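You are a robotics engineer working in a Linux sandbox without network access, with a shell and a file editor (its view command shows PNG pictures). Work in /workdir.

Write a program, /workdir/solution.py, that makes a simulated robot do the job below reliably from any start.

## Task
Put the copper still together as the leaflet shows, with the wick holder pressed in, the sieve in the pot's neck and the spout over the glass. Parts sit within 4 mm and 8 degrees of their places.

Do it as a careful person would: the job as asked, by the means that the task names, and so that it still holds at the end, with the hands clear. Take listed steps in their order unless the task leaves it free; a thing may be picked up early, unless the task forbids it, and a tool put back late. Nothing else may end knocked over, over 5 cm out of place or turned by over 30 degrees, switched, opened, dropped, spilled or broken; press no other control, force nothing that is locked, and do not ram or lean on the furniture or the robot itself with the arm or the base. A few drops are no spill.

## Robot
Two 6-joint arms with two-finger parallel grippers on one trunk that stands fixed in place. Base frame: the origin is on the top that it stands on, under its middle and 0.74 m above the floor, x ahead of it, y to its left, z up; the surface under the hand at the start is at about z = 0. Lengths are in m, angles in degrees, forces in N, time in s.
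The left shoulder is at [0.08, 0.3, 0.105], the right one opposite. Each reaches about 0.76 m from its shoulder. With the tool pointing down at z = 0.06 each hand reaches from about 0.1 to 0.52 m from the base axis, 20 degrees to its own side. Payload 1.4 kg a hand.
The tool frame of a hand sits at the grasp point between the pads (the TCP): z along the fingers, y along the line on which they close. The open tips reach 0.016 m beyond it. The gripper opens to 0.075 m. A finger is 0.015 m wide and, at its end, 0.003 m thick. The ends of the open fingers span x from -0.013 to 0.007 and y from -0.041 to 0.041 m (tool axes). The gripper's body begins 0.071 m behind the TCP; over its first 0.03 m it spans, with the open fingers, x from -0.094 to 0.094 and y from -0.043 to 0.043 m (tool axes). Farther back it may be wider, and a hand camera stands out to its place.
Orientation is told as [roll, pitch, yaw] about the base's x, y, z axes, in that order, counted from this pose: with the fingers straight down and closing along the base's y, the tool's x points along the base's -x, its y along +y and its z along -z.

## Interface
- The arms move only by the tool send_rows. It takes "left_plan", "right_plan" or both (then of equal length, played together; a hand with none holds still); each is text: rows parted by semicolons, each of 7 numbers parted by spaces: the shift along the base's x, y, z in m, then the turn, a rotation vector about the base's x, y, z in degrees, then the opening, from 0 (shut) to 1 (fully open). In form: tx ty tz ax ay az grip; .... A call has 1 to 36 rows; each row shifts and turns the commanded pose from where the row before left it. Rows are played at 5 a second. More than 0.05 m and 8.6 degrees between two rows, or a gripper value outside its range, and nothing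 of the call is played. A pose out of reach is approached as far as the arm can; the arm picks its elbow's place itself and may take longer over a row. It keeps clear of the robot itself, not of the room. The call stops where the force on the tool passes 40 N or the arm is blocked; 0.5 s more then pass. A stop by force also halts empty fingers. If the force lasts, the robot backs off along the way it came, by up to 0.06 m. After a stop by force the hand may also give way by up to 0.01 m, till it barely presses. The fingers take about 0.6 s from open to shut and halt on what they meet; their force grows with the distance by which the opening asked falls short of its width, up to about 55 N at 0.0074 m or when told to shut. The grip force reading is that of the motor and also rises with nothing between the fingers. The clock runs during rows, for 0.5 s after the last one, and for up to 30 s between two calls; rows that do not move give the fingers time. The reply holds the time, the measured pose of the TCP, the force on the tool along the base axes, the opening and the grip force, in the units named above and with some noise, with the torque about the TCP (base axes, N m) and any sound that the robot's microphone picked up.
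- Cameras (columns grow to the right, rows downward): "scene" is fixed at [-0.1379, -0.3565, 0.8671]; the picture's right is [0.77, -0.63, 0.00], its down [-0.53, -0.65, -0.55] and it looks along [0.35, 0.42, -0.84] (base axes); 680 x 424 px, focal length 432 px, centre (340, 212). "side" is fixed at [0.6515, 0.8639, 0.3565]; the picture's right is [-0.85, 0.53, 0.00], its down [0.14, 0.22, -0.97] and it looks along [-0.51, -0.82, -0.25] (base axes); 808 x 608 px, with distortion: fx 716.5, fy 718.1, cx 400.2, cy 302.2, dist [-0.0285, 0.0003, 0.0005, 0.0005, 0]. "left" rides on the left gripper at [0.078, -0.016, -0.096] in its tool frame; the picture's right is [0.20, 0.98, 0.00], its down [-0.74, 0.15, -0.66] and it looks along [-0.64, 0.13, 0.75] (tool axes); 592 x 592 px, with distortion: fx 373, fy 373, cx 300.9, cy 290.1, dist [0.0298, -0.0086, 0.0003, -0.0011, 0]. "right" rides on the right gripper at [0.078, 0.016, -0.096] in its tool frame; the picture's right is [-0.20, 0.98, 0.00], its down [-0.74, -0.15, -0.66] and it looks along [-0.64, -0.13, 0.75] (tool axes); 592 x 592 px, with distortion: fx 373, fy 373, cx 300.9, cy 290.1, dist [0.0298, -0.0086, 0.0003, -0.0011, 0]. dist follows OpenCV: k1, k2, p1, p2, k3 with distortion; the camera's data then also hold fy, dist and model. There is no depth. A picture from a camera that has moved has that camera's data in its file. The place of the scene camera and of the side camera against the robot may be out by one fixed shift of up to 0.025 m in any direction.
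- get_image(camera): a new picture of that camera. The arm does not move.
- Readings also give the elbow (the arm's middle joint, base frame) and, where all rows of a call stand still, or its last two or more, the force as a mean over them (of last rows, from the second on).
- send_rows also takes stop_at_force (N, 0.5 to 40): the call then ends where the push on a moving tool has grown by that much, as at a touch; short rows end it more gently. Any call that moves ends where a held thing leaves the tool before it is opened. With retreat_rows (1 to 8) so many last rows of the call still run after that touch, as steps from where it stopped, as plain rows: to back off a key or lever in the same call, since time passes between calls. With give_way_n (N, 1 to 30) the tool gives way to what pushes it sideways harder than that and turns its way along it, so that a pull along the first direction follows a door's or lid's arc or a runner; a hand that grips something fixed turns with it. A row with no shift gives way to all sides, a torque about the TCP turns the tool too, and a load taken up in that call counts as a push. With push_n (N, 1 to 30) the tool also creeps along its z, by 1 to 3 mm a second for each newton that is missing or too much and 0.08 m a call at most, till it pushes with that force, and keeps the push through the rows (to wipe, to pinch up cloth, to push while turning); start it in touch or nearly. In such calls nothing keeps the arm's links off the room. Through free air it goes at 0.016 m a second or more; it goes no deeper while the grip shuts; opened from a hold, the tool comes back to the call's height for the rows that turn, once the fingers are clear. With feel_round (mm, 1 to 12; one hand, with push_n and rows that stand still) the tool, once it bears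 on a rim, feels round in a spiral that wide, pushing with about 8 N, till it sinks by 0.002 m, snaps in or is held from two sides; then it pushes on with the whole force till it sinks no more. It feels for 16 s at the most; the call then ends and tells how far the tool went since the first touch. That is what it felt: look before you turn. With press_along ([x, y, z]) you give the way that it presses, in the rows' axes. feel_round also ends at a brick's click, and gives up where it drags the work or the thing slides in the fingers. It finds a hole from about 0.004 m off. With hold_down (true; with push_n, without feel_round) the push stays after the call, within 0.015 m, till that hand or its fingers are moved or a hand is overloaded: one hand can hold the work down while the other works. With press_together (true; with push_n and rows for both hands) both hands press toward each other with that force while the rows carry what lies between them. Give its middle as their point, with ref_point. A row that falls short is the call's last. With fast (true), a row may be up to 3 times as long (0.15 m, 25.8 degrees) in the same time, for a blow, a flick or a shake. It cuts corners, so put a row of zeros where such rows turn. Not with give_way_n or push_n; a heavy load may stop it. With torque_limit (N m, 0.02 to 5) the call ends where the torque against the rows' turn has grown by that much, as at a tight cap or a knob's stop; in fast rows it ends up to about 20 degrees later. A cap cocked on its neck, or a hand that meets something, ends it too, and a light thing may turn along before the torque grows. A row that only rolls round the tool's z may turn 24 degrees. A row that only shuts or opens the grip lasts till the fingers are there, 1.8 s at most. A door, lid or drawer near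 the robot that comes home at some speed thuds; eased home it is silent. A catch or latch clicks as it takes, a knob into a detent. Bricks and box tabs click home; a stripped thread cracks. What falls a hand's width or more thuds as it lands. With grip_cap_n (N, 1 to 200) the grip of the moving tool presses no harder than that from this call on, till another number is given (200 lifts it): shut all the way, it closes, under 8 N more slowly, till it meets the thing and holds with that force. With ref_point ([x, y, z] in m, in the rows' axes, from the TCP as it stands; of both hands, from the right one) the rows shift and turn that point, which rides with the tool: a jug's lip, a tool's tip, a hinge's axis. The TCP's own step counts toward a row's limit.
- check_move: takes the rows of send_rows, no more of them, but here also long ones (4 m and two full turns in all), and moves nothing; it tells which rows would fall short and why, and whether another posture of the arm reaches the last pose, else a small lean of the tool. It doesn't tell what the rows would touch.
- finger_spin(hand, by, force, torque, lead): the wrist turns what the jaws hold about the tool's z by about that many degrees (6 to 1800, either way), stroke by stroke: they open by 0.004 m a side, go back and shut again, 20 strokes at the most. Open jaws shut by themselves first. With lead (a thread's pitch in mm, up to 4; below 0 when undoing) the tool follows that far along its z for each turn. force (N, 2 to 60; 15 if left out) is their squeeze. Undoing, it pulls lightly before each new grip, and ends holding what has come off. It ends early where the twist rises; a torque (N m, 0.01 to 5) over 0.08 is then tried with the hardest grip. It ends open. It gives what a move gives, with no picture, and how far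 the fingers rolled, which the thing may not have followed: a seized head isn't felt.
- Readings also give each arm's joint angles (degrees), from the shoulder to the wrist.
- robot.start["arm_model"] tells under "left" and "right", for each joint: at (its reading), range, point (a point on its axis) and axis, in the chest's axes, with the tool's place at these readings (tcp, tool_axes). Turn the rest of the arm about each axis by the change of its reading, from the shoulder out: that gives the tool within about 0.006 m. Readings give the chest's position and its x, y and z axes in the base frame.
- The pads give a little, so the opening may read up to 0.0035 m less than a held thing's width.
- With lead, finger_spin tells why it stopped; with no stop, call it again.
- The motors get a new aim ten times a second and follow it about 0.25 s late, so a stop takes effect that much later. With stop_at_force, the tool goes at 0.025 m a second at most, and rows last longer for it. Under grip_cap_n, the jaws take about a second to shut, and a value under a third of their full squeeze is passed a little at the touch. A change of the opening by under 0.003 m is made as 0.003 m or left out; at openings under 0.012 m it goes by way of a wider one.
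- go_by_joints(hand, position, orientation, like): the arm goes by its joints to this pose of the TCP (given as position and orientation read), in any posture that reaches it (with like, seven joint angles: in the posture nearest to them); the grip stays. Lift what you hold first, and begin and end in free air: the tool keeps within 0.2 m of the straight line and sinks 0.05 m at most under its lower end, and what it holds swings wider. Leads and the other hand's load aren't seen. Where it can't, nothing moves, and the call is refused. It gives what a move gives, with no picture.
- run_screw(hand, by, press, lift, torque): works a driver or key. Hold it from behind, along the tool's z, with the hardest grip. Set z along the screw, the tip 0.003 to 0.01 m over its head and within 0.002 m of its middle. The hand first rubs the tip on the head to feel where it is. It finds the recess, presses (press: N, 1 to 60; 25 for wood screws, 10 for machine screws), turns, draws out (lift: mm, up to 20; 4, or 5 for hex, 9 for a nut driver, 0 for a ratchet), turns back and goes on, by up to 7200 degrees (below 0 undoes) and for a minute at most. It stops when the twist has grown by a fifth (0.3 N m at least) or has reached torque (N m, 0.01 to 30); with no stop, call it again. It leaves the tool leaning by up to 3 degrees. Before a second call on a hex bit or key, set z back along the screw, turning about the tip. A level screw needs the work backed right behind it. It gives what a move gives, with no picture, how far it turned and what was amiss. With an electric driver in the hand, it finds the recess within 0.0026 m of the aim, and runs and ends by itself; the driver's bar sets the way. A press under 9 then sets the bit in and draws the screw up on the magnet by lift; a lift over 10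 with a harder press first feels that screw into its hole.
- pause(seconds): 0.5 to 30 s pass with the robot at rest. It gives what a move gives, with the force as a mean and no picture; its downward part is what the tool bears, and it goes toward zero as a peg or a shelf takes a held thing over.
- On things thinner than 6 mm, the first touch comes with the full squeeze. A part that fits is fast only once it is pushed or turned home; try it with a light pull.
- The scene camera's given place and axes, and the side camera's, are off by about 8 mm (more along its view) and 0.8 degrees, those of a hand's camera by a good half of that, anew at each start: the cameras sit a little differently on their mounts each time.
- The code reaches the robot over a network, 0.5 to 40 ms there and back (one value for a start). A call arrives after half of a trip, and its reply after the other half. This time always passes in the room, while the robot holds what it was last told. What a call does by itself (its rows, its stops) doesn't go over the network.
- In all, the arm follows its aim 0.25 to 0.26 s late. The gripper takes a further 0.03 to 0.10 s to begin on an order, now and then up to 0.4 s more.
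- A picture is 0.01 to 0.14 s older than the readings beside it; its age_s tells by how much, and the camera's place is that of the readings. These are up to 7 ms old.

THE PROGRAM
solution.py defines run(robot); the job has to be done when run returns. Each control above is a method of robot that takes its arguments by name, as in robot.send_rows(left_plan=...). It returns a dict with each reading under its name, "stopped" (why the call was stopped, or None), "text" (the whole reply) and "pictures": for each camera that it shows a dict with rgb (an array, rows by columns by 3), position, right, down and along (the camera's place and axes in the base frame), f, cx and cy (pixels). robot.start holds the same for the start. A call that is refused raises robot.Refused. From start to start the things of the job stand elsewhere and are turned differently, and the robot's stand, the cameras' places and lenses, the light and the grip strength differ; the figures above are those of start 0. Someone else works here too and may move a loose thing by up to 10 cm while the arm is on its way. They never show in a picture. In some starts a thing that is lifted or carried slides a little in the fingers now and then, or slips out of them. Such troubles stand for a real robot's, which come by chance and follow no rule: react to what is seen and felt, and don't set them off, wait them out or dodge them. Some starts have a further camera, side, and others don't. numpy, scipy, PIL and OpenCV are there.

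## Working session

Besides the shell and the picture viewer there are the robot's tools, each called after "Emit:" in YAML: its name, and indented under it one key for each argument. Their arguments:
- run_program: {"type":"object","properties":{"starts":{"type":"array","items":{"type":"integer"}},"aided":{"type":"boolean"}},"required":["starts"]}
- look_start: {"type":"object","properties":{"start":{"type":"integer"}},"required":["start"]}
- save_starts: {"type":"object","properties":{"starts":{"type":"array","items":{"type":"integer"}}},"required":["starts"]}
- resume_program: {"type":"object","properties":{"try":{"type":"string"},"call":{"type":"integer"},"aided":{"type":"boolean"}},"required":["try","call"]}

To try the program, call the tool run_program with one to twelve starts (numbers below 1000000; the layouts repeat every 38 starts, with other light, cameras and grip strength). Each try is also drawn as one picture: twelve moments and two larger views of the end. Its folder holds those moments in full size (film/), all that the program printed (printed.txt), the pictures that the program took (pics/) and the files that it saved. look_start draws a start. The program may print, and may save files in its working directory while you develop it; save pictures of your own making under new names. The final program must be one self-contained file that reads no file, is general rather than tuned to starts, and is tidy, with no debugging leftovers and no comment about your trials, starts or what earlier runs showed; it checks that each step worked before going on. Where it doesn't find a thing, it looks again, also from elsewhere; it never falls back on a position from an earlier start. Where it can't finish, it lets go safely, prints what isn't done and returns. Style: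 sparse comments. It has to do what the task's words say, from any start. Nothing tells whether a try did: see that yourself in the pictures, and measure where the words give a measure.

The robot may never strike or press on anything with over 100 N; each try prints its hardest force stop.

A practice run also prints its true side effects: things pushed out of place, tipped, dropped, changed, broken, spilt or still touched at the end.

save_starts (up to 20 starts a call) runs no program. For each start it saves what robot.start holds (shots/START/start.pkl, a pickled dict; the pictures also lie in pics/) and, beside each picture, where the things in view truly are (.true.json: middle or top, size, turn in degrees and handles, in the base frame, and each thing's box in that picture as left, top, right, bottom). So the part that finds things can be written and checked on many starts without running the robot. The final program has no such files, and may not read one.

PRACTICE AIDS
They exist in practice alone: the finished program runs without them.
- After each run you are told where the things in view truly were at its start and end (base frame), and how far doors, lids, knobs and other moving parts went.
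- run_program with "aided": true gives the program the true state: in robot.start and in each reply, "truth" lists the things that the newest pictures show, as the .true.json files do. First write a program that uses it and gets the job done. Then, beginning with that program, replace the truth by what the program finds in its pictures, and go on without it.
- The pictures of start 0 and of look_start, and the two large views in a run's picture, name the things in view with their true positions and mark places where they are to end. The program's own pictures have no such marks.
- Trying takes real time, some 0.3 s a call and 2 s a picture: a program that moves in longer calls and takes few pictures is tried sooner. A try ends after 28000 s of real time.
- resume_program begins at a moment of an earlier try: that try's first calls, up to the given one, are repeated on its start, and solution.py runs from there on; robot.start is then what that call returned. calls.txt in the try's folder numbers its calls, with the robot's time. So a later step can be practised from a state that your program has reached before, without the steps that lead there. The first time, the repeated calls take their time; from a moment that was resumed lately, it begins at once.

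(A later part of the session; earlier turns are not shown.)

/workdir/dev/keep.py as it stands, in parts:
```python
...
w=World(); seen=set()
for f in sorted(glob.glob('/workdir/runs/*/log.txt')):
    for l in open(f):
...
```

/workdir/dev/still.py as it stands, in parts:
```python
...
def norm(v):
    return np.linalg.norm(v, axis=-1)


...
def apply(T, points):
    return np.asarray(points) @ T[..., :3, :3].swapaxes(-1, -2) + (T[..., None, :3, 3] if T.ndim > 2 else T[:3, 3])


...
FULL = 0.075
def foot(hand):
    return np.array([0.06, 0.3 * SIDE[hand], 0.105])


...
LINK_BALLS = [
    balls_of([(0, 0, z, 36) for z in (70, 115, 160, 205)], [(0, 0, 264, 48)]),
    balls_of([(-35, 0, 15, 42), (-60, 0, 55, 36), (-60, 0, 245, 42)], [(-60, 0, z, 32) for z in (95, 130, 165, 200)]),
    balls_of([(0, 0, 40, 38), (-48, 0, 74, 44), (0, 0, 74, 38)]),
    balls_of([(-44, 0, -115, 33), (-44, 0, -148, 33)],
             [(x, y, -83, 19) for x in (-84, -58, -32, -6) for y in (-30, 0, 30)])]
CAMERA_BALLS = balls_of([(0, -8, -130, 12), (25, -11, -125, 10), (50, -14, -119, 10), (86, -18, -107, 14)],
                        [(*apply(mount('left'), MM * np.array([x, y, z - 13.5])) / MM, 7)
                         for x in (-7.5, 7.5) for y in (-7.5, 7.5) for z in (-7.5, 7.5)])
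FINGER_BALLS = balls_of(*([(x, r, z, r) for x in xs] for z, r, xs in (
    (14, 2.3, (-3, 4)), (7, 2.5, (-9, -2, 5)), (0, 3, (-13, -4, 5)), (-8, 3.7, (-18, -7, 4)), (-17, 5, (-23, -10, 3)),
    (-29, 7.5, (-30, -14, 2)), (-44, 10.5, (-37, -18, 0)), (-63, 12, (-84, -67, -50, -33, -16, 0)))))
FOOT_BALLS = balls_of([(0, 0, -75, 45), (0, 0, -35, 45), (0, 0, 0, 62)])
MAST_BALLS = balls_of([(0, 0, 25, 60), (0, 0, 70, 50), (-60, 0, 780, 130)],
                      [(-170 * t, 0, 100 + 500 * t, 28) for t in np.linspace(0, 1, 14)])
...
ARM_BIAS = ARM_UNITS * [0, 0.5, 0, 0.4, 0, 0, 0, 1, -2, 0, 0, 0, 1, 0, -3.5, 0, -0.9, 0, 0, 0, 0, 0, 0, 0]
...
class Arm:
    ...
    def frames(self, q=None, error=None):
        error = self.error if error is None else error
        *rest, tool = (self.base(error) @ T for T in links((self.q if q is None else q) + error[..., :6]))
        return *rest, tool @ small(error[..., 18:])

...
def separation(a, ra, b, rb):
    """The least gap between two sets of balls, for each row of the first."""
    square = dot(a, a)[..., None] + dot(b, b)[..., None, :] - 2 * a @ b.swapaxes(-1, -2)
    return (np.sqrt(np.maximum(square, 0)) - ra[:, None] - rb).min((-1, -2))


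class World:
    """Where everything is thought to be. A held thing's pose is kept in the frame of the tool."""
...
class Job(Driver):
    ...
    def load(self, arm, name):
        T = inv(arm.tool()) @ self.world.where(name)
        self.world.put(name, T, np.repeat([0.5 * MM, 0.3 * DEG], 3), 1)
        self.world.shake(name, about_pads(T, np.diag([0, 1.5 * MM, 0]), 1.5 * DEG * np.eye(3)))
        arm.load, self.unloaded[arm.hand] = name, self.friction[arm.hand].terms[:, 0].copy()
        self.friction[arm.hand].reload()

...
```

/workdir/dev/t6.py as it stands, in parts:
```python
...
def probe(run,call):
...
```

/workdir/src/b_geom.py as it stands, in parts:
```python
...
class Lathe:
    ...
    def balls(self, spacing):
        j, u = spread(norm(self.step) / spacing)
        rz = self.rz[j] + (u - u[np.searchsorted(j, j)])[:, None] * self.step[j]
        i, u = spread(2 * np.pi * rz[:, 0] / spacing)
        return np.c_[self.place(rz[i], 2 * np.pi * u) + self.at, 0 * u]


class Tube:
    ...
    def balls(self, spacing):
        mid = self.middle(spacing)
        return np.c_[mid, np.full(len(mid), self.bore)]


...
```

Emit:
run_program:
  starts: [214]
  aided: true

```text
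start 214: the program ran to its end; ended at 28 s after 247 calls; force stops 0; side effects: none; picture: runs/032_start214/film.png
truly, at the start (base frame, m): spirit burner middle [0.135, -0.053, 0.015], turned -105.0 degrees; iron trivet middle [0.136, 0.053, 0.034], turned 96.0 degrees; copper pot middle [0.61, 0.167, 0.045], turned 164.0 degrees; herb sieve middle [0.399, 0.183, 0.019], turned -38.0 degrees; copper column middle [0.192, -0.199, 0.029], turned -27.0 degrees; copper onion dome middle [0.232, 0.274, 0.037], turned 12.0 degrees; small glass middle [0.392, -0.553, 0.02], turned -92.0 degrees; copper cooling pail middle [0.172, -0.423, 0.045], turned 171.0 degrees; copper coil middle [0.442, -0.254, 0.024], turned 174.0 degrees; swan neck pipe middle [0.47, -0.435, 0.077], turned -90.0 degrees; round thermometer middle [0.311, -0.51, 0.01], turned 130.0 degrees; wick holder middle [0.495, -0.265, 0.011], turned 47.0 degrees
truly, at the end (base frame, m): spirit burner middle [0.135, -0.053, 0.015], turned -105.0 degrees; iron trivet middle [0.136, 0.053, 0.034], turned 96.0 degrees; copper pot middle [0.61, 0.167, 0.045], turned 164.0 degrees; herb sieve middle [0.399, 0.183, 0.019], turned -38.0 degrees; copper column middle [0.192, -0.199, 0.029], turned -27.0 degrees; copper onion dome middle [0.232, 0.274, 0.037], turned 12.0 degrees; small glass middle [0.392, -0.553, 0.02], turned -92.0 degrees; copper cooling pail middle [0.172, -0.423, 0.045], turned 171.0 degrees; copper coil middle [0.442, -0.254, 0.024], turned 174.0 degrees; swan neck pipe middle [0.47, -0.435, 0.077], turned -90.0 degrees; round thermometer middle [0.311, -0.51, 0.01], turned 130.0 degrees; wick holder middle [0.495, -0.265, 0.011], turned 47.0 degrees; leaflet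 middle [0.631, -0.162, 0.133], turned -90.0 degrees
240
```

```bash
cd /workdir/dev; python3 - <<'E'
import pickle,collections,re
o=pickle.load(open('../tmp/probe.pkl','rb'))
for k in (0,3,130): print(o[k][2][:700]);print()
print(collections.Counter(re.sub(r'[\d.]+','#',m) for _,_,t in o for m in re.findall(r'row \d+: ([^;]*);',t)).most_common(8))
E
```

```text
right hand would fall short: row 10, 11, 12, 15, 16, 17, 18, 19, 20, 21, 22, 23, 24, 25, 26 (row 10: the arm would meet the other arm; short by 0.018 m and 3.0 degrees; no clear posture reaches the last pose from here)

every row is in reach

right hand would fall short: row 6, 7, 8, 9, 10, 11, 12, 13, 14, 15, 16, 17, 18, 19, 20, 21, 22, 23, 24, 25, 26 (row 6: the arm would meet the other arm; short by 0.014 m and 3.0 degrees; no clear posture reaches the last pose from here; it does with the tool turned by [3.0, -28.0, 9.0] degrees about the base axes)

[('the arm would meet the other arm', 96), ("the arm would meet the robot's body", 68), ("the arm can't take that pose from this posture", 3)]
```

```bash
cd /workdir/dev; cat > keep2.py <<'E'
import pickle,re
from truth import *
np.set_printoptions(precision=0,suppress=True,linewidth=200)
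o=pickle.load(open('../tmp/probe.pkl','rb')); w=World(); a,b=w.arms['right'],w.arms['left']; a.error=b.error=0*ARM_BIAS
S=[]
for Q,ql,t in o:
    m=re.search(r'\(row (\d+): ([^;]*);',t)
    if m and 'meet' not in m[2]: continue
    k=int(m[1])-1 if m else len(Q)
    S+=[(q,ql,0) for q in Q[:k]]
    if m: S.append((Q[k],ql,1 if 'body' in m[2] else 2))
Q,QL,Y=map(np.array,zip(*S))
ends=np.cumsum([0]+[len(x) for x in LINK_BALLS]+[len(CAMERA_BALLS),2*len(FINGER_BALLS)]); nm=['up','fore','wrist','palm','cam','fing']
P,r=a.balls(Q,FULL); PL,_=b.balls(QL,FULL); F={}
G={n:slice(ends[i],ends[i+1]) for i,n in enumerate(nm)}
for n,g in G.items():
    fb=FOOT_BALLS+[*foot('right'),0]
    if n not in('up',): F[n+'-foot']=separation(P[:,g],r[g],fb[:,:3],fb[:,3])
    if n not in('up','fore'): F[n+'-own']=separation(P[:,g],r[g],P[:,G['up']],r[G['up']])
    F[n+'-mastlow']=separation(P[:,g],r[g],MAST_BALLS[:2,:3],MAST_BALLS[:2,3]); F[n+'-mast']=separation(P[:,g],r[g],MAST_BALLS[2:,:3],MAST_BALLS[2:,3])
    fb=FOOT_BALLS+[*foot('left'),0]; F[n+'-ofoot']=separation(P[:,g],r[g],fb[:,:3],fb[:,3])
    for n2,g2 in G.items(): F[n+'-o'+n2]=separation(P[:,g],r[g],PL[:,g2],r[g2])
K=list(F); X=np.array([F[k] for k in K]).T*1e3
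if __name__=='__main__':
    print(np.bincount(Y))
    ok=X[Y==0]; print({k:int(v) for k,v in zip(K,ok.min(0)) if v<70})
    from collections import defaultdict
    for y in (1,2):
        D=defaultdict(list)
        for x in X[Y==y]:
            c=[i for i,k in enumerate(K) if (('-o' in k and '-own' not in k)==(y==2)) or 'ofoot' in k]; i=c[np.argmin((x-np.percentile(ok,1,0).clip(0,60))[c])]; D[K[i]].append(int(x[i]))
        for k,v in D.items(): print(y,k,sorted(v))
E
python3 keep2.py
```

```text
[3285   68   96]
{'up-mastlow': 18, 'up-mast': 0, 'up-owrist': 67, 'up-opalm': 14, 'up-ofing': 10, 'fore-foot': 35, 'fore-mastlow': 7, 'fore-mast': -2, 'fore-oup': 56, 'fore-ofore': 24, 'fore-owrist': 19, 'fore-opalm': 12, 'fore-ofing': 9, 'wrist-foot': -3, 'wrist-own': 28, 'wrist-mastlow': -14, 'wrist-mast': -9, 'wrist-ofoot': 58, 'wrist-oup': 33, 'wrist-ofore': 15, 'wrist-owrist': 3, 'wrist-opalm': 2, 'wrist-ofing': 0, 'palm-foot': -3, 'palm-own': 33, 'palm-mastlow': 4, 'palm-mast': -9, 'palm-ofoot': 33, 'palm-oup': 26, 'palm-ofore': 23, 'palm-owrist': -3, 'palm-opalm': -29, 'palm-ocam': 50, 'palm-ofing': -23, 'cam-foot': -14, 'cam-own': -4, 'cam-mastlow': 9, 'cam-mast': -21, 'cam-oup': 55, 'cam-ofore': 19, 'cam-owrist': -21, 'cam-opalm': -21, 'cam-ocam': 45, 'cam-ofing': -11, 'fing-foot': 3, 'fing-own': 33, 'fing-mastlow': -7, 'fing-mast': -40, 'fing-ofoot': 0, 'fing-oup': 11, 'fing-ofore': 29, 'fing-owrist': -3, 'fing-opalm': -27, 'fing-ocam': 6, 'fing-ofing': -18}
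1 cam-foot [-25, -7, -6, -5, -3, -3, -2, 0, 11, 46]
1 wrist-own [65, 67]
1 fing-mastlow [-42, -35, -16, -15, -9, 5, 7, 49]
1 cam-own [-22, -13, -12, -7, -1, 1, 3, 5]
1 wrist-foot [-10, 5]
1 palm-own [33]
1 fore-mast [-20, -20, -8, -6, -4, 4]
1 fing-mast [-29, -20, -19, -17, -9, -7]
1 fing-foot [-18, -14, -12, -10, -2, 13]
1 cam-mast [-33, -15, -12, 2]
1 cam-mastlow [-16, 17]
1 fing-ofoot [29]
1 wrist-mastlow [-38, -31, -26, -5, -3]
1 wrist-mast [-45, 1, 21]
1 palm-mast [-19, -18, -12]
1 fing-own [24]
2 fing-ofore [-8, -7, 5, 22, 36, 44]
2 cam-oup [2]
2 fing-ofoot [-10, -8]
2 fing-oup [-34, -10, 13, 27, 42]
2 palm-oup [-30]
2 cam-ofore [-34, 13, 38]
2 wrist-oup [-12, 6]
2 fore-opalm [-6, 0, 32]
2 fore-ofing [-5, 0, 0, 4, 6, 6, 8, 8, 11, 14]
2 cam-owrist [-41, -25, -16, -11, -8, -7]
2 wrist-ofing [-22, -19, -15]
2 fing-ocam [12, 26]
2 palm-owrist [-20, -19, -7, -4]
2 fore-owrist [-15, -7, -2, 15, 20]
2 fing-owrist [-47, -36, -31, -26, -17, -12, -9, -7, -4, -3, 7, 10, 12]
2 wrist-opalm [-39, -26, -14, -3]
2 cam-opalm [-22, -10]
2 wrist-owrist [-49, -48, -37, -27, -26, -26, -14, -12, -7, 0]
2 palm-opalm [-23, -6]
2 wrist-ofore [25]
2 fore-ofore [12]
2 up-ofing [1, 3, 23]
2 up-opalm [-3, 7, 8, 9, 12, 12, 17]
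```

```bash
cd /workdir/dev; cat > keep3.py <<'E'
from keep2 import *
import glob
ex=[]
for f in sorted(glob.glob('/workdir/runs/*/log.txt')):
    for l in open(f):
        if 'REACH' in l and '[[' in l and 'meet' in l:
            J=np.array(eval(l[l.index('[['):])); hand=l.split()[1]; q=[DEG*np.array([j[0],j[1],j[3],j[4],90-j[5],j[6]]) for j in J]
            if hand=='left': q=q[::-1]
            ex.append((q[1],q[0]*[-1,1,1,1,-1,-1],3 if 'body' in l else 4))
Q=np.r_[Q,[e[0] for e in ex]]; QL=np.r_[QL,[e[1] for e in ex]]; Y=np.r_[Y,[e[2] for e in ex]]
def pts(arm,Q):
    u,f,wr,t=arm.frames(Q); p=lambda T,v:apply(T,np.array([v])*MM)[:,0]
    return dict(base=p(u,[0,0,0])*0+foot(arm.hand)-.105*UP,sh=p(u,[0,0,0]),el=p(f,[0,0,0]),w1=p(wr,[0,0,0]),w2=p(wr,[0,0,74]),tcp=p(t,[0,0,0]),kn=p(t,[-44,0,-71]),tip=p(t,[-44,0,0]))
A,B=pts(a,Q),pts(b,QL); u=np.linspace(0,1,25)[:,None]
def seg(D,x,y): return D[x][:,None]+u*(D[y]-D[x])[:,None]
def d(s,t): return norm(s[:,:,None]-t[:,None]).min((1,2))*1e3
mine={k:seg(A,*k.split('-')) for k in('sh-el','el-w1','w1-w2','w2-kn','w2-tcp','kn-tcp','w1-tcp')}
oth={'o'+k:seg(B,*k.split('-')) for k in('base-sh','sh-el','el-w1','w1-w2','w2-tcp')}
one=np.ones((len(Q),1,1))
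body={'base':seg(A,'base','sh'),'upper':seg(A,'sh','el'),'mast':one*(u*[-.17,0,.5]+[0,0,.1]),'trunk':one*(u*[0,0,.1]),'chest':one*(u*[0,.6,0]+[.06,-.3,.105]),'obase':oth['obase-sh']}
for grp,ys in((body,(1,3)),(oth,(2,4))):
    F={k+'|'+k2:d(s,t) for k,s in mine.items() for k2,t in grp.items() if not(k2 in('base','upper','chest') and k in('sh-el','el-w1'))}
    lo={k:v[Y==0].min() for k,v in F.items()}; left=np.isin(Y,ys)
    while True:
        k=max(F,key=lambda k:(F[k][left]<lo[k]+2).sum()); hit=left&(F[k]<lo[k]+2)
        if hit.sum()<2: break
        print(k,'thr %.0f'%lo[k],'explains',np.bincount(Y[hit],minlength=5)[list(ys)],'of',left.sum()); left&=~hit
    for i in np.flatnonzero(left)[::2]: print('  ',Y[i],sorted((int(v[i]-lo[k]),k,int(v[i])) for k,v in F.items())[:3])
E
python3 keep3.py
```

```text
el-w1|mast thr 68 explains [8 0] of 90
w2-tcp|base thr 80 explains [8 0] of 82
w2-kn|mast thr 56 explains [4 0] of 74
w2-tcp|trunk thr 51 explains [2 0] of 70
   1 [(74, 'w1-tcp|base', 161), (74, 'w1-tcp|upper', 161), (78, 'w2-tcp|base', 158)]
   1 [(20, 'kn-tcp|base', 108), (20, 'kn-tcp|upper', 108), (20, 'w1-tcp|base', 108)]
   1 [(35, 'w2-kn|upper', 114), (38, 'kn-tcp|upper', 125), (39, 'kn-tcp|base', 127)]
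   1 [(90, 'w2-kn|mast', 145), (104, 'kn-tcp|mast', 134), (105, 'w1-tcp|mast', 136)]
   1 [(28, 'kn-tcp|chest', 35), (28, 'w1-tcp|base', 116), (28, 'w1-tcp|upper', 116)]
   1 [(79, 'w1-tcp|base', 167), (79, 'w1-tcp|upper', 167), (83, 'w2-tcp|base', 163)]
   1 [(9, 'kn-tcp|chest', 16), (12, 'w1-tcp|chest', 16), (13, 'w2-tcp|chest', 16)]
   1 [(78, 'w1-tcp|base', 165), (78, 'w1-tcp|upper', 165), (84, 'sh-el|mast', 157)]
   1 [(1, 'w2-kn|obase', 140), (17, 'kn-tcp|chest', 25), (23, 'w1-w2|obase', 222)]
   1 [(6, 'w1-w2|chest', 9), (6, 'w2-tcp|chest', 9), (7, 'w2-kn|chest', 10)]
   1 [(0, 'kn-tcp|base', 88), (0, 'w1-tcp|base', 88), (0, 'w1-tcp|upper', 88)]
   1 [(12, 'w1-tcp|base', 99), (12, 'w1-tcp|upper', 99), (15, 'kn-tcp|base', 102)]
   1 [(23, 'sh-el|mast', 97), (29, 'el-w1|mast', 97), (49, 'sh-el|obase', 428)]
   1 [(50, 'w1-tcp|base', 138), (50, 'w1-tcp|upper', 138), (58, 'w2-tcp|base', 138)]
   1 [(49, 'kn-tcp|upper', 137), (49, 'w1-tcp|upper', 137), (49, 'w2-tcp|upper', 129)]
   1 [(48, 'w1-tcp|base', 136), (48, 'w1-tcp|upper', 135), (56, 'w2-tcp|base', 136)]
   1 [(12, 'kn-tcp|mast', 43), (12, 'w1-tcp|mast', 43), (12, 'w2-tcp|mast', 43)]
   1 [(31, 'w1-tcp|base', 119), (31, 'w1-tcp|upper', 119), (46, 'w2-tcp|base', 126)]
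   1 [(16, 'w2-kn|mast', 72), (17, 'w1-w2|mast', 73), (38, 'w2-tcp|mast', 69)]
   1 [(4, 'el-w1|trunk', 84), (4, 'w1-tcp|trunk', 50), (14, 'w1-tcp|mast', 45)]
   1 [(73, 'w1-tcp|mast', 103), (75, 'w2-tcp|mast', 106), (77, 'kn-tcp|mast', 107)]
   1 [(0, 'kn-tcp|mast', 30), (0, 'w1-tcp|mast', 30), (0, 'w2-tcp|mast', 30)]
   1 [(7, 'kn-tcp|chest', 15), (11, 'kn-tcp|trunk', 61), (11, 'w2-tcp|trunk', 62)]
   3 [(20, 'w1-tcp|chest', 24), (21, 'kn-tcp|base', 109), (21, 'kn-tcp|upper', 109)]
   3 [(38, 'kn-tcp|base', 126), (38, 'kn-tcp|upper', 126), (39, 'w1-tcp|base', 127)]
   3 [(26, 'w2-kn|chest', 29), (28, 'kn-tcp|chest', 36), (44, 'w2-tcp|chest', 47)]
   3 [(8, 'w1-tcp|chest', 13), (8, 'w2-tcp|chest', 11), (13, 'kn-tcp|chest', 20)]
   3 [(5, 'w2-tcp|chest', 8), (8, 'w1-tcp|chest', 13), (14, 'kn-tcp|chest', 21)]
   3 [(6, 'w2-tcp|chest', 9), (7, 'w1-tcp|chest', 11), (9, 'kn-tcp|chest', 16)]
   3 [(7, 'w1-tcp|chest', 11), (7, 'w2-tcp|chest', 10), (9, 'kn-tcp|chest', 17)]
   3 [(6, 'w1-tcp|chest', 11), (7, 'w2-tcp|chest', 10), (9, 'kn-tcp|chest', 17)]
   3 [(3, 'kn-tcp|chest', 11), (7, 'w1-tcp|chest', 11), (10, 'w2-tcp|chest', 13)]
   3 [(3, 'kn-tcp|chest', 11), (7, 'w1-tcp|chest', 11), (10, 'w2-tcp|chest', 13)]
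   3 [(3, 'kn-tcp|chest', 11), (7, 'w1-tcp|chest', 11), (10, 'w2-tcp|chest', 13)]
w2-kn|oel-w1 thr 125 explains [11  0] of 102
w1-w2|ow2-tcp thr 90 explains [9 0] of 91
sh-el|oel-w1 thr 222 explains [3 2] of 82
sh-el|ow2-tcp thr 107 explains [5 0] of 77
w1-w2|ow1-w2 thr 102 explains [4 0] of 72
w1-w2|obase-sh thr 199 explains [1 1] of 68
w2-kn|osh-el thr 109 explains [2 0] of 66
   2 [(12, 'kn-tcp|oel-w1', 113), (12, 'w1-tcp|oel-w1', 113), (12, 'w2-tcp|oel-w1', 113)]
   2 [(-11, 'kn-tcp|obase-sh', 88), (-11, 'w1-tcp|obase-sh', 88), (-11, 'w2-tcp|obase-sh', 88)]
   2 [(29, 'kn-tcp|oel-w1', 130), (29, 'w1-tcp|oel-w1', 130), (29, 'w2-tcp|oel-w1', 130)]
   2 [(44, 'kn-tcp|oel-w1', 145), (44, 'w1-tcp|oel-w1', 145), (44, 'w2-tcp|oel-w1', 145)]
   2 [(11, 'kn-tcp|oel-w1', 112), (11, 'w1-tcp|oel-w1', 112), (11, 'w2-tcp|oel-w1', 112)]
   2 [(21, 'el-w1|ow2-tcp', 101), (40, 'el-w1|ow1-w2', 142), (52, 'w1-w2|ow2-tcp', 142)]
   2 [(10, 'kn-tcp|ow1-w2', 69), (10, 'w1-tcp|ow1-w2', 69), (10, 'w2-tcp|ow1-w2', 69)]
   2 [(43, 'el-w1|ow1-w2', 145), (43, 'w1-w2|ow1-w2', 145), (49, 'w2-kn|oel-w1', 174)]
   2 [(18, 'w2-kn|oel-w1', 143), (25, 'w1-tcp|ow1-w2', 85), (26, 'w2-kn|ow1-w2', 111)]
   2 [(26, 'w2-kn|ow1-w2', 111), (38, 'w1-w2|ow2-tcp', 128), (38, 'w2-kn|ow2-tcp', 93)]
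   2 [(46, 'w2-kn|oel-w1', 171), (55, 'w1-tcp|oel-w1', 156), (56, 'kn-tcp|oel-w1', 157)]
   2 [(74, 'w2-kn|ow1-w2', 159), (77, 'w2-kn|oel-w1', 203), (87, 'w1-tcp|ow1-w2', 146)]
   2 [(39, 'w1-tcp|oel-w1', 139), (39, 'w2-tcp|oel-w1', 140), (40, 'kn-tcp|oel-w1', 141)]
   2 [(49, 'w2-kn|oel-w1', 174), (50, 'w1-tcp|oel-w1', 151), (53, 'w2-tcp|oel-w1', 154)]
   2 [(46, 'w1-w2|ow2-tcp', 136), (48, 'w1-w2|ow1-w2', 150), (61, 'sh-el|osh-el', 416)]
   2 [(44, 'w2-kn|oel-w1', 169), (60, 'w1-w2|oel-w1', 169), (63, 'w1-w2|ow1-w2', 165)]
   2 [(2, 'w1-w2|ow1-w2', 104), (8, 'w1-w2|ow2-tcp', 98), (17, 'el-w1|ow1-w2', 120)]
   2 [(14, 'w2-kn|ow2-tcp', 68), (15, 'w2-kn|ow1-w2', 100), (20, 'w1-w2|ow1-w2', 122)]
   2 [(10, 'w1-w2|ow1-w2', 112), (22, 'w1-w2|ow2-tcp', 112), (27, 'w2-kn|ow1-w2', 112)]
   2 [(7, 'sh-el|ow2-tcp', 115), (18, 'sh-el|oel-w1', 240), (18, 'sh-el|ow1-w2', 172)]
   2 [(16, 'sh-el|ow2-tcp', 123), (32, 'sh-el|oel-w1', 254), (34, 'sh-el|ow1-w2', 188)]
   2 [(16, 'w1-w2|ow2-tcp', 106), (21, 'w1-w2|ow1-w2', 123), (22, 'w2-kn|ow1-w2', 107)]
   2 [(31, 'w1-w2|ow1-w2', 133), (32, 'w1-w2|ow2-tcp', 122), (38, 'el-w1|ow1-w2', 140)]
   2 [(44, 'w1-w2|ow2-tcp', 135), (57, 'w2-kn|ow1-w2', 142), (61, 'el-w1|ow2-tcp', 140)]
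   2 [(24, 'w1-w2|ow2-tcp', 114), (36, 'el-w1|ow2-tcp', 115), (70, 'w2-kn|ow2-tcp', 125)]
   2 [(40, 'w1-tcp|oel-w1', 141), (58, 'w2-tcp|oel-w1', 159), (59, 'w2-kn|oel-w1', 184)]
   2 [(6, 'w1-w2|ow1-w2', 108), (15, 'w1-w2|ow2-tcp', 105), (23, 'w2-kn|ow1-w2', 108)]
   2 [(18, 'w2-kn|oel-w1', 143), (27, 'w2-kn|ow1-w2', 112), (42, 'kn-tcp|oel-w1', 143)]
   2 [(21, 'w1-w2|ow2-tcp', 111), (44, 'w1-w2|ow1-w2', 146), (57, 'w2-kn|ow2-tcp', 111)]
   2 [(39, 'w1-w2|ow2-tcp', 129), (48, 'el-w1|ow2-tcp', 128), (53, 'el-w1|ow1-w2', 155)]
   2 [(36, 'sh-el|ow2-tcp', 144), (40, 'el-w1|ow2-tcp', 119), (49, 'sh-el|oel-w1', 271)]
   4 [(23, 'w2-kn|oel-w1', 148), (45, 'kn-tcp|oel-w1', 146), (47, 'w2-kn|osh-el', 156)]
```

```bash
cd /workdir; n=$(grep -n HARNESS runs/028_start221/log.txt | head -1 | cut -d: -f1); sed -n "$n,+62p" runs/028_start221/log.txt | cut -c1-170
```

```text
HARNESS pot tilt 7 at [438.8 118.8 176.5]
   SOUND ['heard: thud']
  drop left
  forget pot
!! harness let the pot fall
ADVANCE pot call 166 t 231 cpu 28
  forget sieve
  pic 51 c168 l 0.7s triv:0.80/7704 siev:0.00/2099 | triv[-1.3 -5.6 -0.1]/0.1(0.0)
  pic 52 c170 l 0.7s triv:0.68/12371 | triv[-1.4 -5.5 -0. ]/0.1(0.0)
  pic 53 c172 r 1.0s triv:0.44/1031 | triv[-1.4 -5.5 -0. ]/0.1(0.0)
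  pic 54 c174 l 0.8s triv:0.82/11888 pot:0.69/4797 | triv[-1.4 -5.5 -0. ]/0.1(0.0) pot[ 13.  -29.4  -4. ]/119.8(180.0)
  pic 55 c176 l 1.1s triv:0.64/5895 glas:0.41/897 pot:0.42/7174 | triv[-1.4 -5.5 -0. ]/0.1(0.0) pot[ 13.1 -29.5  -4. ]/119.8(180.0)
  pic 56 c178 l 1.0s triv:0.60/2534 wick:0.34/117 glas:0.42/542 pot:0.32/3897 | triv[-1.4 -5.5 -0. ]/0.1(0.0) pot[ 13.1 -29.5  -4. ]/119.7(180.0)
  pic 57 c180 l 0.4s triv:0.00/0 burn:0.03/137 pot:0.00/0 | triv[-1.4 -5.5 -0. ]/0.1(0.0) pot[ 13.1 -29.6  -4. ]/119.7(180.0)
  pic 58 c182 r 1.1s triv:0.00/0 ther:0.00/248 pot:0.18/36155 | triv[-1.4 -5.5 -0. ]/0.1(0.0) pot[ 13.2 -29.8  -4. ]/119.7(180.0)
  pic 59 c184 r 0.7s triv:0.00/0 pot:0.37/25421 | triv[-1.3 -5.5 -0. ]/0.1(0.0) pot[ 13.3 -29.9  -3.9]/119.6(180.0)
  pic 60 c186 r 0.8s triv:0.74/1470 pot:0.44/23430 | triv[-1.3 -5.5 -0. ]/0.1(0.0) pot[ 13.3 -30.   -3.9]/119.6(180.0)
  pic 61 c188 r 0.7s triv:0.67/3019 dome:0.41/424 wick:0.16/305 pot:0.29/31707 | triv[-1.4 -5.6 -0. ]/0.1(0.0) pot[ 13.2 -29.9  -3.9]/119.6(180.0)
  plan glass right w 40 gap 54 d 6 lay lean 37 38 1.5s
  pick glass 
  pic 62 c191 r 1.1s triv:0.81/2901 wick:0.03/348 pot:0.41/12668 | triv[-1.3 -5.6  0. ]/0.1(0.0) pot[ 13.2 -29.9  -3.9]/119.6(180.0)
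  pic 63 c193 r 0.8s triv:0.03/222 pot:0.29/16112 | triv[-1.3 -5.6  0. ]/0.1(0.0) pot[ 13.2 -29.9  -3.9]/119.6(180.0)
  pic 64 c196 r 1.1s triv:0.00/0 pot:0.28/14120 | triv[-1.3 -5.6 -0. ]/0.1(0.0) pot[ 13.2 -29.9  -3.9]/119.7(180.0)
  pic 65 c203 r 1.1s triv:0.00/0 pot:0.35/14475 | triv[-1.3 -5.6 -0. ]/0.1(0.0) pot[ 13.2 -29.9  -3.9]/119.7(180.0)
ADVANCE pot call 203 t 289 cpu 44
  pic 66 c205 l 1.2s triv:0.00/0 glas:0.05/731 pail:0.39/710 pot:0.37/20207 | triv[-1.3 -5.6 -0. ]/0.1(0.0) pot[ 13.1 -29.9  -4. ]/119.7(180.0)
  pic 67 c207 l 1.2s triv:0.78/7669 glas:0.01/532 ther:0.08/106 pot:0.33/19865 | triv[-1.3 -5.6 -0. ]/0.1(0.0) pot[ 13.1 -29.9  -4. ]/119.7(180.0)
  pic 68 c209 l 1.1s triv:0.86/18099 burn:0.03/382 pot:0.32/15076 | triv[-1.3 -5.7 -0. ]/0.1(0.0) pot[ 13.  -29.9  -4. ]/119.7(180.0)
  pic 69 c211 l 1.0s triv:0.00/0 pot:0.18/24913 | triv[-1.3 -5.7 -0. ]/0.1(0.0) pot[ 13.  -29.8  -4. ]/119.7(180.0)
  pic 70 c213 l 1.0s triv:0.00/0 glas:0.01/477 pot:0.44/22259 | triv[-1.3 -5.7 -0. ]/0.1(0.0) pot[  9.  -27.   -0.7]/116.4(180.0)
  pic 71 c215 l 1.1s triv:0.89/18015 pot:0.46/14430 | triv[-1.3 -5.6 -0. ]/0.1(0.0) pot[  8.6 -26.4  -0.3]/116.3(180.0)
  pic 72 c217 l 1.1s triv:0.88/16001 ther:0.47/561 pot:0.49/18666 | triv[-1.2 -5.5 -0. ]/0.1(0.0) pot[  8.6 -26.4  -0.2]/116.1(180.0)
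  pic 73 c219 l 1.0s triv:0.84/6477 glas:0.16/395 pot:0.38/21115 | triv[-1.2 -5.5 -0. ]/0.1(0.0) pot[  8.6 -26.4  -0.2]/116.1(180.0)
  pic 74 c221 l 1.4s triv:0.87/12321 glas:0.42/1720 pipe:0.34/256 pot:0.48/20096 | triv[-1.2 -5.5 -0. ]/0.1(0.0) pot[  8.5 -26.3  -0.2]/116.1(180.0)
  pic 75 c223 l 1.0s triv:0.91/23518 pot:0.37/18172 | triv[-1.2 -5.4 -0. ]/0.1(0.0) pot[  8.5 -26.3  -0.2]/116.1(180.0)
  pic 76 c225 l 1.0s triv:0.84/17809 glas:0.28/1238 pot:0.45/25224 | triv[-1.2 -5.4 -0.1]/0.1(0.0) pot[  8.5 -26.2  -0.2]/116.1(180.0)
  pic 77 c227 l 1.1s triv:0.89/21638 pot:0.62/16462 | triv[-1.2 -5.4 -0. ]/0.1(0.0) pot[  6.5 -14.8   6.3]/80.9(180.0)
  plan glass right w 40 gap 54 d 0 lay lean None 37 0.1s
  lay glass 
  pic 78 c230 r 0.5s triv:0.72/4820 wick:0.21/386 pot:0.00/0 siev:0.22/201 | triv[-1.2 -5.4 -0.1]/0.1(0.0) pot[  6.5 -14.8   6.3]/80.9(180.0)
  release right 
  pic 79 c235 r 0.5s triv:0.66/4181 colu:0.45/581 wick:0.36/345 pot:0.00/0 siev:0.11/169 | triv[-1.1 -5.4 -0.1]/0.1(0.0) pot[  6.7 -14.6   6.3]/80.9(180.0)
ADVANCE pot call 235 t 354 cpu 60
  plan pot right w 48 gap 62 d 6 seat lean 30 60 0.1s
  pick pot 
  pic 80 c237 r 1.4s triv:0.73/1529 pot:0.28/15161 | triv[-1.1 -5.5 -0.1]/0.1(0.0) pot[  6.6 -14.6   6.3]/80.9(180.0)
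  pic 81 c239 r 1.4s triv:0.16/492 pot:0.29/21049 | triv[-1.1 -5.5 -0.1]/0.1(0.0) pot[  6.6 -14.6   6.3]/80.9(180.0)
  pic 82 c242 r 1.4s triv:0.48/526 colu:0.11/229 pot:0.20/32322 siev:0.31/203 | triv[-1.1 -5.5 -0.1]/0.0(0.0) pot[  6.6 -14.6   6.3]/80.9(180.0)
!! the fingers missed the pot
ADVANCE pot call 249 t 376 cpu 64
  pic 83 c251 r 0.7s triv:0.67/1462 pot:0.41/24945 | triv[-1.1 -5.4 -0.1]/0.0(0.0) pot[  8.7 -28.6   6.3]/80.9(180.0)
  pic 84 c253 r 1.3s triv:0.80/6661 pot:0.21/27678 | triv[-1.2 -5.4 -0.1]/0.0(0.0) pot[  8.7 -28.6   6.3]/80.9(180.0)
  pic 85 c255 l 1.7s triv:0.86/8635 wick:0.37/389 pipe:0.49/464 pot:0.39/19503 | triv[-1.2 -5.4 -0.1]/0.0(0.0) pot[  8.6 -28.6   6.3]/80.9(180.0)
  pic 86 c257 l 1.4s triv:0.82/6709 wick:0.48/552 coil:0.49/622 pot:0.36/21844 | triv[-1.2 -5.5 -0.1]/0.1(0.0) pot[  8.6 -28.6   6.3]/80.9(180.0)
  pic 87 c259 r 1.2s triv:0.80/4828 pot:0.33/23519 | triv[-1.3 -5.5 -0.1]/0.1(0.0) pot[  8.6 -28.6   6.3]/80.9(180.0)
  pic 88 c261 r 1.3s triv:0.74/2261 burn:0.40/491 pot:0.27/27845 | triv[-1.2 -5.5 -0.1]/0.1(0.0) pot[  8.6 -28.6   6.3]/80.9(180.0)
  pic 89 c263 l 1.0s triv:0.83/5863 wick:0.27/221 glas:0.24/729 pot:0.36/18388 | triv[-1.3 -5.4 -0.1]/0.1(0.0) pot[  8.6 -28.6   6.3]/80.9(180.0)
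  pic 90 c265 r 1.2s triv:0.78/3382 pot:0.26/21743 | triv[-1.3 -5.4 -0.1]/0.1(0.0) pot[  8.6 -28.6   6.3]/80.9(180.0)
  pic 91 c267 r 1.0s triv:0.76/2418 pot:0.24/20533 | triv[-1.3 -5.4 -0.1]/0.1(0.0) pot[  8.6 -28.6   6.3]/80.9(180.0)
  pic 92 c269 l 1.1s triv:0.00/0 pipe:0.21/213 pot:0.42/21719 | triv[-1.3 -5.4 -0.1]/0.1(0.0) pot[  8.6 -28.6   6.3]/80.9(180.0)
  pic 93 c271 r 1.0s triv:0.78/3745 wick:0.43/234 pot:0.27/21723 | triv[-1.3 -5.4 -0.1]/0.1(0.0) pot[  8.6 -28.6   6.3]/80.9(180.0)
  pic 94 c273 l 0.8s triv:0.04/354 pail:0.27/764 pipe:0.41/311 ther:0.25/138 pot:0.43/23457 | triv[-1.3 -5.4 -0.1]/0.1(0.0) pot[  8.6 -28.6   6.3]/80.9(180.0)
  pic 95 c275 r 0.9s triv:0.80/3404 pot:0.32/19836 | triv[-1.3 -5.4 -0.1]/0.1(0.0) pot[  8.6 -28.6   6.3]/80.9(180.0)
```

```bash
cd /workdir/dev; cat re2.py klabel.py; cat ../tmp/kl.log | tail -5; ls -la ../data | awk '{print $5,$9}' | tr '\n' ' '
```

```text
"""re2.py RUN... : replays the estimator over a run; errors of the held part against its base near the seat"""
from replay import *
import collections
def basis(n,known,first):
    b=SEATS[n][0]
    if b=='board': return lambda w:w.poses['board'][:3,3],np.array(first['pipe']['centre'])*[1,1,0]+(-.1397,.3603,0)
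    if b=='pail': return lambda w:w.where(b)[:3,3],from_truth(known[b])[:3,3]
    return lambda w:apply(w.where(b),mid(b)),np.array(known[b]['centre'])
def replay(d,out,start=0,verbose=False):
    j=Job(Film()); j.trusted=set(SIDE); w=j.world; known={}; first={}; prev=None; F=rv.files(d); lost=collections.Counter(); forget=j.forget
    def f(n):
        lost[n]+=1; sg=Sight(w,w.arms[l['hand']],l['shot'],j.done); m=sg.check(n); c=sg.project(w.centre(n)[None])[0]
        builtins.print('LOST',d[-3:],k+1,n,'%.2f/%d'%(m.score,m.area),'dist %.2f proof %.2f'%(norm(w.centre(n)-sg.eye),w.proof[n]),c.round(),errors(w,l['truth'],[n]),flush=True)
        pickle.dump([cv2.getRectSubPix(im,(296,224),tuple(map(float,np.clip(c,[148,112],[444,336])))) for im in(rv.draw(sg),rv.net(sg))],open('/workdir/tmp/lost_%s_%03d.pkl'%(d[-3:],k+1),'wb')); forget(n)
    j.forget=f
    for k,file in enumerate(F):
        l=pickle.load(open(d+'/looks/%03d.pkl'%(k+1),'rb')); wb=pickle.loads(l['before']); l['shot']['rgb']=cv2.imread(file)[:,:,::-1].copy()
        for h,a in wb.arms.items():
            me=w.arms[h]; pa=prev.arms[h] if prev else a
            if pa.load and pa.load!=a.load and me.load:
                if pa.load in wb.poses: w.move(me,pa.solve(wb.poses[pa.load]@inv(prev.poses[pa.load])),pa.gap); j.unload(me)
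                else: j.forget(j.unload(me))
            if a.load and pa.load!=a.load and a.load in w.poses:
                w.move(me,pa.solve(prev.poses[a.load]@inv(wb.poses[a.load])),a.gap); j.load(me,a.load)
            w.move(me,a.q,a.gap)
        for n in l['done']:
            if n not in j.done and n in w.poses and SEATS[n][0] in w.poses: j.accept(n)
        arm=w.arms[l['hand']]
        if arm.load and prev and prev.arms[arm.hand].load:
            s=w.slots[arm.load]; w.shake(arm.load,wobble(w.poses[arm.load],arm.tool(),np.sqrt(max(wb.cov[s[5],s[5]]-prev.cov[s[5],s[5]],0))/DEG/1.2))
        j.robot.shot=l['shot']; m=j.look(arm); prev=pickle.loads(l['after'])
        tr={NAMES[t['name']]:t for t in l['truth'] or [] if t['name'] in NAMES}; known.update(tr); first={**tr,**first}; n=next((a.load for a in w.arms.values() if a.load),None)
        if n in tr:
            sc=m[n].score if n in m else 0; out['score '+n].append(sc)
            if sc<.45: builtins.print(d[-3:],k+1,n,'score %.2f'%sc,errors(w,l['truth'],[n]))
            if SEATS[n][0] in w.poses and 'pipe' in first and norm((w.where(n)-seat(w,n))[:2,3])<.006 and tilt(w.where(n))<.1:
                f,c=basis(n,known,first); e=1e3*(apply(w.where(n),mid(n))-f(w)-(tr[n]['centre']-c)); los=unit((w.centre(n)-(arm.tool()@arm.lens())[:3,3])*[1,1,0])
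                out[n].append([e@los,e@np.cross(UP,los),e[2]])
                if n=='pail': out[n][-1]=list(1e3*(w.where(n)[:3,3]-f(w)-from_truth(tr[n])[:3,3]+c)@np.c_[los,np.cross(UP,los),UP]); out['yaw'].append((heading(w.where(n))/DEG-tr[n]['yaw']+180)%360-180)
                if verbose: builtins.print(k+1,n,np.array(out[n][-1]),'%.2f'%m[n].score)
    out['lost'].append(dict(lost))
if __name__=='__main__':
    exec(os.environ.get('SET',''),still.__dict__); out=collections.defaultdict(list); t=time.process_time()
    for a in sys.argv[1:]:
        for d in sorted(glob.glob('/workdir/runs/'+a)): replay(d,out,verbose='V' in os.environ)
    for n in PARTS:
        if out[n]: E=np.array(out[n]); builtins.print('%-12s%3d'%(n,len(E)),'mean',E.mean(0),'rms',np.sqrt((E**2).mean(0)),'max',abs(E).max(0),'score %.2f %.2f'%tuple(np.percentile(out['score '+n],[0,50])))
    E=np.concatenate([out[n] for n in PARTS if out[n]]); builtins.print('all rms',np.sqrt((E**2).mean(0)).round(2).tolist(),out['lost'],np.array(out['yaw']).round(),'%.0fs'%(time.process_time()-t))
"""klabel.py RUNGLOB...: labels for the pictures of truth-free runs, fallen parts included"""
from label import *
import rv,wrap,collections
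from wrap import mid
LIMIT={'glass':.1,'leaflet':.1,'board':.12}
def frac(s,n,sig=1.2): return support(s,[n],sig).get(n,(0,0))
def truths(l): return {NAMES[t['name']]:t for t in l['truth'] or [] if t['name'] in NAMES}
def same(a,b): return norm(np.subtract(a['centre'],b['centre']))<.0018 and abs(a['tilt']-b['tilt'])<2 and (abs((a['yaw']-b['yaw']+180)%360-180)<4)
def agrees(w,n,t,G,tol=.005):
    T=w.where(n); ok=norm(apply(T,mid(n))-apply(G,np.array(t['centre'])))<tol and abs(tilt(T)/DEG-t['tilt'])<8
    if ok and n in FOLDS and t['tilt']<3: ok=apart(T,turned_like(n,G@from_truth(t),T))<.009
    return ok
def candidates(n,t):
    c=np.array(t['centre']); rolls={'coil':range(0,360,20),'pail':range(0,360,15),'trivet':range(0,120,10),'pipe':range(0,360,5)}.get(n,[0]); out=[]
    for roll in rolls:
        for lie in (range(0,360,10) if n in('pail','pipe','trivet') else range(0,360,15)):
            R=spin(2,(t['yaw']+lie)*DEG)@spin(1,t['tilt']*DEG)@spin(2,roll*DEG); T=pose(R[:3,:3],c-R[:3,:3]@mid(n)); low=lowest(n,T)
            if lie==0 and low<-.003: break
            out.append((T,low))
    if out and min(abs(l) for _,l in out)<.002 and n in('pipe','trivet'): out=[o for o in out if abs(o[1])<.003]
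    return [T for T,_ in out]
def run(d):
    N=len(glob.glob(d+'/looks/*')); L=[pickle.load(open(d+'/looks/%03d.pkl'%k,'rb')) for k in range(1,N+1)]; TR=[truths(l) for l in L]; W=[pickle.loads(l['after']) for l in L]
    pipe=next(t['pipe'] for t in TR if 'pipe' in t); B=shift(np.array(pipe['centre'])*[1,1,0]+(-.14,.3606,0))@spin(2,-np.pi/2)
    Gs=[w.poses['board']@inv(B) if 'board' in w.poses else None for w in W]
    pairs=[[(apply(inv(G),apply(w.where(n),mid(n))),np.array(t['centre'])) for n,t in tr.items() if n in PARTS and n in w.poses and w.proof[n]>.6 and not w.holder(n) and agrees(w,n,t,G,.008)] if G is not None else [] for w,tr,G in zip(W,TR,Gs)]
    for k in range(N):
        P=[p for j in range(max(0,k-12),min(N,k+13)) for p in pairs[j]]
        if Gs[k] is not None and len(P)>5: Gs[k]=Gs[k]@shift(np.median([a-b for a,b in P],0)*[1,1,0])
    # rest episodes of lying parts
    eps=[]; cur={}; at=[{} for _ in L]
    for k,tr in enumerate(TR):
        for n,t in tr.items():
            if n=='leaflet' or W[k].holder(n): continue
            if n not in cur or not same(cur[n]['t'],t): cur[n]=dict(n=n,t=t,ks=[],T=None); eps.append(cur[n])
            cur[n]['ks'].append(k); at[k][n]=cur[n]
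    S={}
    def sight(k):
        if k not in S:
            if len(S)>12: S.pop(next(iter(S)))
            S[k]=rv.load(d,k+1)[2]
        return S[k]
    info=[]
    for e in eps:
        n,t=e['n'],e['t']; ks=[k for k in e['ks'] if Gs[k] is not None]
        if t['tilt']<3 or (t['tilt']>178 and n not in FOLDS and n!='coil'): e['T']=from_truth(t); continue
        if not ks or all(n in W[k].poses and agrees(W[k],n,t,Gs[k]) for k in ks if k>20): continue
        views=[]
        for k in ks:
            w=W[k]; a=w.arms[L[k]['hand']]; cam=a.tool()@a.lens(); c=apply(Gs[k],np.array(t['centre'])); v=apply(inv(cam),c)
            if v[2]>.05 and abs(v[0]/v[2])<.7 and -.7<v[1]/v[2]<.2: views.append((norm(v),k))
        views=[k for r,k in sorted(views)[:5] if r<.45]
        if not views: continue
        def trial(T,rounds,views):
            tot=cnt=0
            for k in views:
                s=sight(k); w=s.world; st=w.state(); had=dict(w.proof); w.poses[n]=Gs[k]@T; doubt=np.zeros(len(w.cov)); doubt[w.slots[n]]=[.001,.001,.0007,.04,.04,.04]
                if rounds: s.fit([n],rounds,np.diag(doubt**2)); T=inv(Gs[k])@w.poses[n]
                a,b=frac(s,n,1.2 if rounds else 2.5); tot+=a-.15*b; cnt+=b
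                w.restore(st); s.aim()
            return tot,T,cnt
        def overlap(T):
            tot=0
            for k in views[:3]:
                s=sight(k); key=(id(e),k)
                if getattr(s,'key',None)!=key:
                    p=s.project(apply(Gs[k],np.array(t['centre']))[None])[0]; r=SHAPES[n].radius*s.focal/norm(apply(Gs[k],np.array(t['centre']))-s.eye); s.key=key
                    s.pr=s.probes(n,p-r,p+r); s.fg=s.pr.chance[:,len(LABELS)+2:len(LABELS)+14].sum(1)
                tt,_=SHAPES[n].cast(Gs[k]@T,s.eye,s.pr.rays); dr=tt<s.pr.depth+.002
                tot+=s.pr.shares@(dr*s.fg)/(s.pr.shares@np.maximum(dr,s.fg*(s.pr.depth>1))+1)
            return tot
        still.LABEL_TRUST=.15; C=candidates(n,t)
        if not C: continue
        if len(C)>48: C=sorted(C,key=lambda T:-overlap(T))[:48 if n!='coil' else 90]
        res=sorted([trial(T,[],views[:3]) for T in C],key=lambda r:-r[0])
        res=sorted([trial(T,[(6,2.5),(4,1.3)],views) for _,T,_ in res[:5]],key=lambda r:-r[0]); tot,T,cnt=res[0]
        good=tot/max(cnt,1)>(-.05 if n=='glass' else .02) and norm(apply(T,mid(n))-t['centre'])<.005
        info.append('%s%d:%d/%.2f%s'%(n[:4],t['tilt'],len(e['ks']),tot/max(cnt,1),'' if good else '!'))
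        if good: e['T']=T; e['fallen']=True
    out=[]; still.LABEL_TRUST=0; last={}
    for k in range(N):
        s=sight(k); w=s.world; G=Gs[k]; tr=TR[k]; ign=[]; sup={}; fallen=[]; last.update(tr)
        if G is None or w.proof['board']<.6 or w.cov.diagonal()[w.slots[s.arm.hand][3]]>(1.2*DEG)**2: continue
        for n in PARTS:
            if w.holder(n): continue
            if n in tr:
                e=at[k][n]
                if n in w.poses and agrees(w,n,tr[n],G) and not e.get('fallen'): continue
                w.poses.pop(n,None)
                if e['T'] is not None: w.poses[n]=G@e['T']; fallen+=[n] if tr[n]['tilt']>3 else []
                else: ign.append((apply(G,np.array(tr[n]['centre'])),SHAPES[n].radius*1.25,n))
            elif n in w.poses and not(n in last and agrees(w,n,last[n],G)): del w.poses[n]
        for n in [n for n in w.poses if s.in_view(n)]:
            a,b=frac(s,n)
            if b<8: continue
            st=w.state(); doubt=np.zeros(len(w.cov)); doubt[w.slots[n]]=[.001]*3+[.003 if n in FIXTURES else .02]*3
            if b>25 and a<.6*b:
                s.fit([n],[(4,2),(4,1.2)],np.diag(doubt**2)); a2,b2=frac(s,n)
                if a2-.15*b2>a-.15*b+1: a,b=a2,b2
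                else: w.restore(st); s.aim()
            sup[n]=(a,b); bad=b>40 and a/b<LIMIT.get(n,.17)
            if n in tr and w.holder(n): bad|=not agrees(w,n,tr[n],G,.008) or (not agrees(w,n,tr[n],G,.004) and a<.4*b)
            if bad:
                ign.append((w.centre(n),SHAPES[n].radius*1.2,n))
                if n in tr and n!='leaflet': ign.append((apply(G,np.array(tr[n]['centre'])),SHAPES[n].radius*1.2,n))
        if 'leaflet' in tr and 'leaflet' not in w.poses: ign.append((apply(G,np.array(tr['leaflet']['centre'])),.27,'sheet'))
        lab=render(s,[(c,r) for c,r,n in ign if n not in FIXTURES])
        for n in {n for _,_,n in ign if n in FIXTURES}:
            m=((OWNER[np.minimum(lab,len(OWNER)-1)]==NUMBER[n])&(lab<255)).astype('u1'); e=cv2.morphologyEx(m,cv2.MORPH_GRADIENT,np.ones((13,13),'u1'))>0
            lab[e&((m>0)|(lab==0))]=255
        a,b=np.sum(list(sup.values())+[(0,1)],0); bad=sorted({n for _,_,n in ign})
        odd=[n for n in w.poses if n in PARTS and n not in('wick','coil','thermometer') and tilt(w.where(n))>.5 and sup.get(n,(0,0))[1]>40 and n not in bad]
        x=train.pack(s.rgb[:,:,::-1],lab,qa=a/b if b>60 else .5,sup=sup,file=(d,k+1),bad=bad,load=s.arm.load,odd=odd,boost={NUMBER[n]:4 for n in odd})
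        if x['spots']: out.append(x)
        S.pop(k)
    return out,info
if __name__=='__main__':
    for g in sys.argv[1:]:
        for d in sorted(glob.glob('/workdir/runs/'+g)):
            out='/workdir/data/new/j%s.pkl'%d.split('/')[-1]; t=time.process_time()
            if os.path.exists(out) or os.path.exists(out.replace('/new','')): continue
            try: D,info=run(d)
            except Exception: import traceback; traceback.print_exc(); continue
            pickle.dump(D,open(out,'wb'))
            print(d[-12:],len(D),'qa %.2f'%np.median([x['qa'] for x in D]),dict(collections.Counter(n[:4] for x in D for n in x['bad'])),*info,'%.0fs'%(time.process_time()-t),flush=True)
028_start214 240 qa 0.33 {'coil': 34, 'ther': 17, 'wick': 9, 'boar': 3, 'leaf': 7, 'colu': 121, 'dome': 2, 'pipe': 4, 'siev': 6, 'pail': 11, 'glas': 2} dome70:138/0.15 138s
028_start215 214 qa 0.36 {'coil': 10, 'wick': 10, 'dome': 2, 'leaf': 14, 'colu': 2, 'pipe': 1, 'ther': 2, 'pail': 2} dome70:6/0.14 pipe144:83/0.18 111s
  4096 . 4096 .. 13716479 boot.pkl 1195490 ema.pkl 229654 fit38.pkl 237115 fit39.pkl 235555 fit40.pkl 238542 fit41.pkl 239530 fit42.pkl 219862 fit43.pkl 226077 fit44.pkl 241853 fit45.pkl 225894 fit46.pkl 238398 fit47.pkl 228912 fit48.pkl 239056 fit49.pkl 226782 fit50.pkl 231776 fit51.pkl 223801 fit52.pkl 231581 fit53.pkl 240313 fit54.pkl 220160 fit55.pkl 225473 fit56.pkl 222513 fit57.pkl 233522 fit58.pkl 239813 fit59.pkl 246225 fit60.pkl 212103 fit61.pkl 219911 fit62.pkl 233081 fit63.pkl 223139 fit64.pkl 231516 fit65.pkl 231122 fit66.pkl 241030 fit67.pkl 227351 fit68.pkl 236915 fit69.pkl 234617 fit70.pkl 227259 fit71.pkl 232324 fit72.pkl 237402 fit73.pkl 227462 fit74.pkl 231579 fit75.pkl 9015530 j022_start39.pkl 14605597 j022_start41.pkl 8327879 j023_start114.pkl 3816970 j023_start116.pkl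 11062325 j023_start121.pkl 10162222 j023_start124.pkl 9029668 j023_start126.pkl 8185891 j023_start131.pkl 7960335 j023_start134.pkl 7228433 j023_start148.pkl 10262317 j023_start149.pkl 10525766 j025_start191.pkl 17766772 j025_start193.pkl 13302234 j025_start194.pkl 19138703 j025_start196.pkl 16831324 j025_start197.pkl 15279976 j025_start199.pkl 17445753 j025_start201.pkl 8420545 j027_start204.pkl 6428087 j027_start205.pkl 7807162 j027_start206.pkl 9729733 j027_start207.pkl 9256880 j027_start208.pkl 10300877 j027_start209.pkl 9318084 j027_start210.pkl 9570453 j027_start211.pkl 9278679 j027_start213.pkl 4096 new 92510 poses.pkl 3464233 s38.pkl 3451688 s39.pkl 3329484 s40.pkl 3148493 s41.pkl 3180686 s42.pkl 3047741 s43.pkl 3439550 s44.pkl 3409576 s45.pkl 3488018 s46.pkl 2918133 s47.pkl 3170464 s48.pkl 3706818 s49.pkl 3169473 s52.pkl 3269239 s53.pkl 3209526 s54.pkl 3073842 s55.pkl 3373336 s56.pkl 3431745 s57.pkl 3242248 s58.pkl 3489003 s59.pkl 3471748 s60.pkl 3073536 s61.pkl 3202770 s62.pkl 3318021 s63.pkl 3308501 s64.pkl 3493910 s65.pkl 2863884 s66.pkl 3545812 s67.pkl 3338403 s68.pkl 3499628 s69.pkl 3724476 s70.pkl 3272871 s71.pkl 3425194 s72.pkl 3025073 s73.pkl 3129751 s74.pkl 3600415 s75.pkl 4096 val 1195490 w.pkl 654722 w0.pkl 654722 w1.pkl 654722 w2.pkl 654722 w3.pkl 1195490 w3g.pkl 1195490 w4a.pkl 1195490 w4b.pkl 
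```

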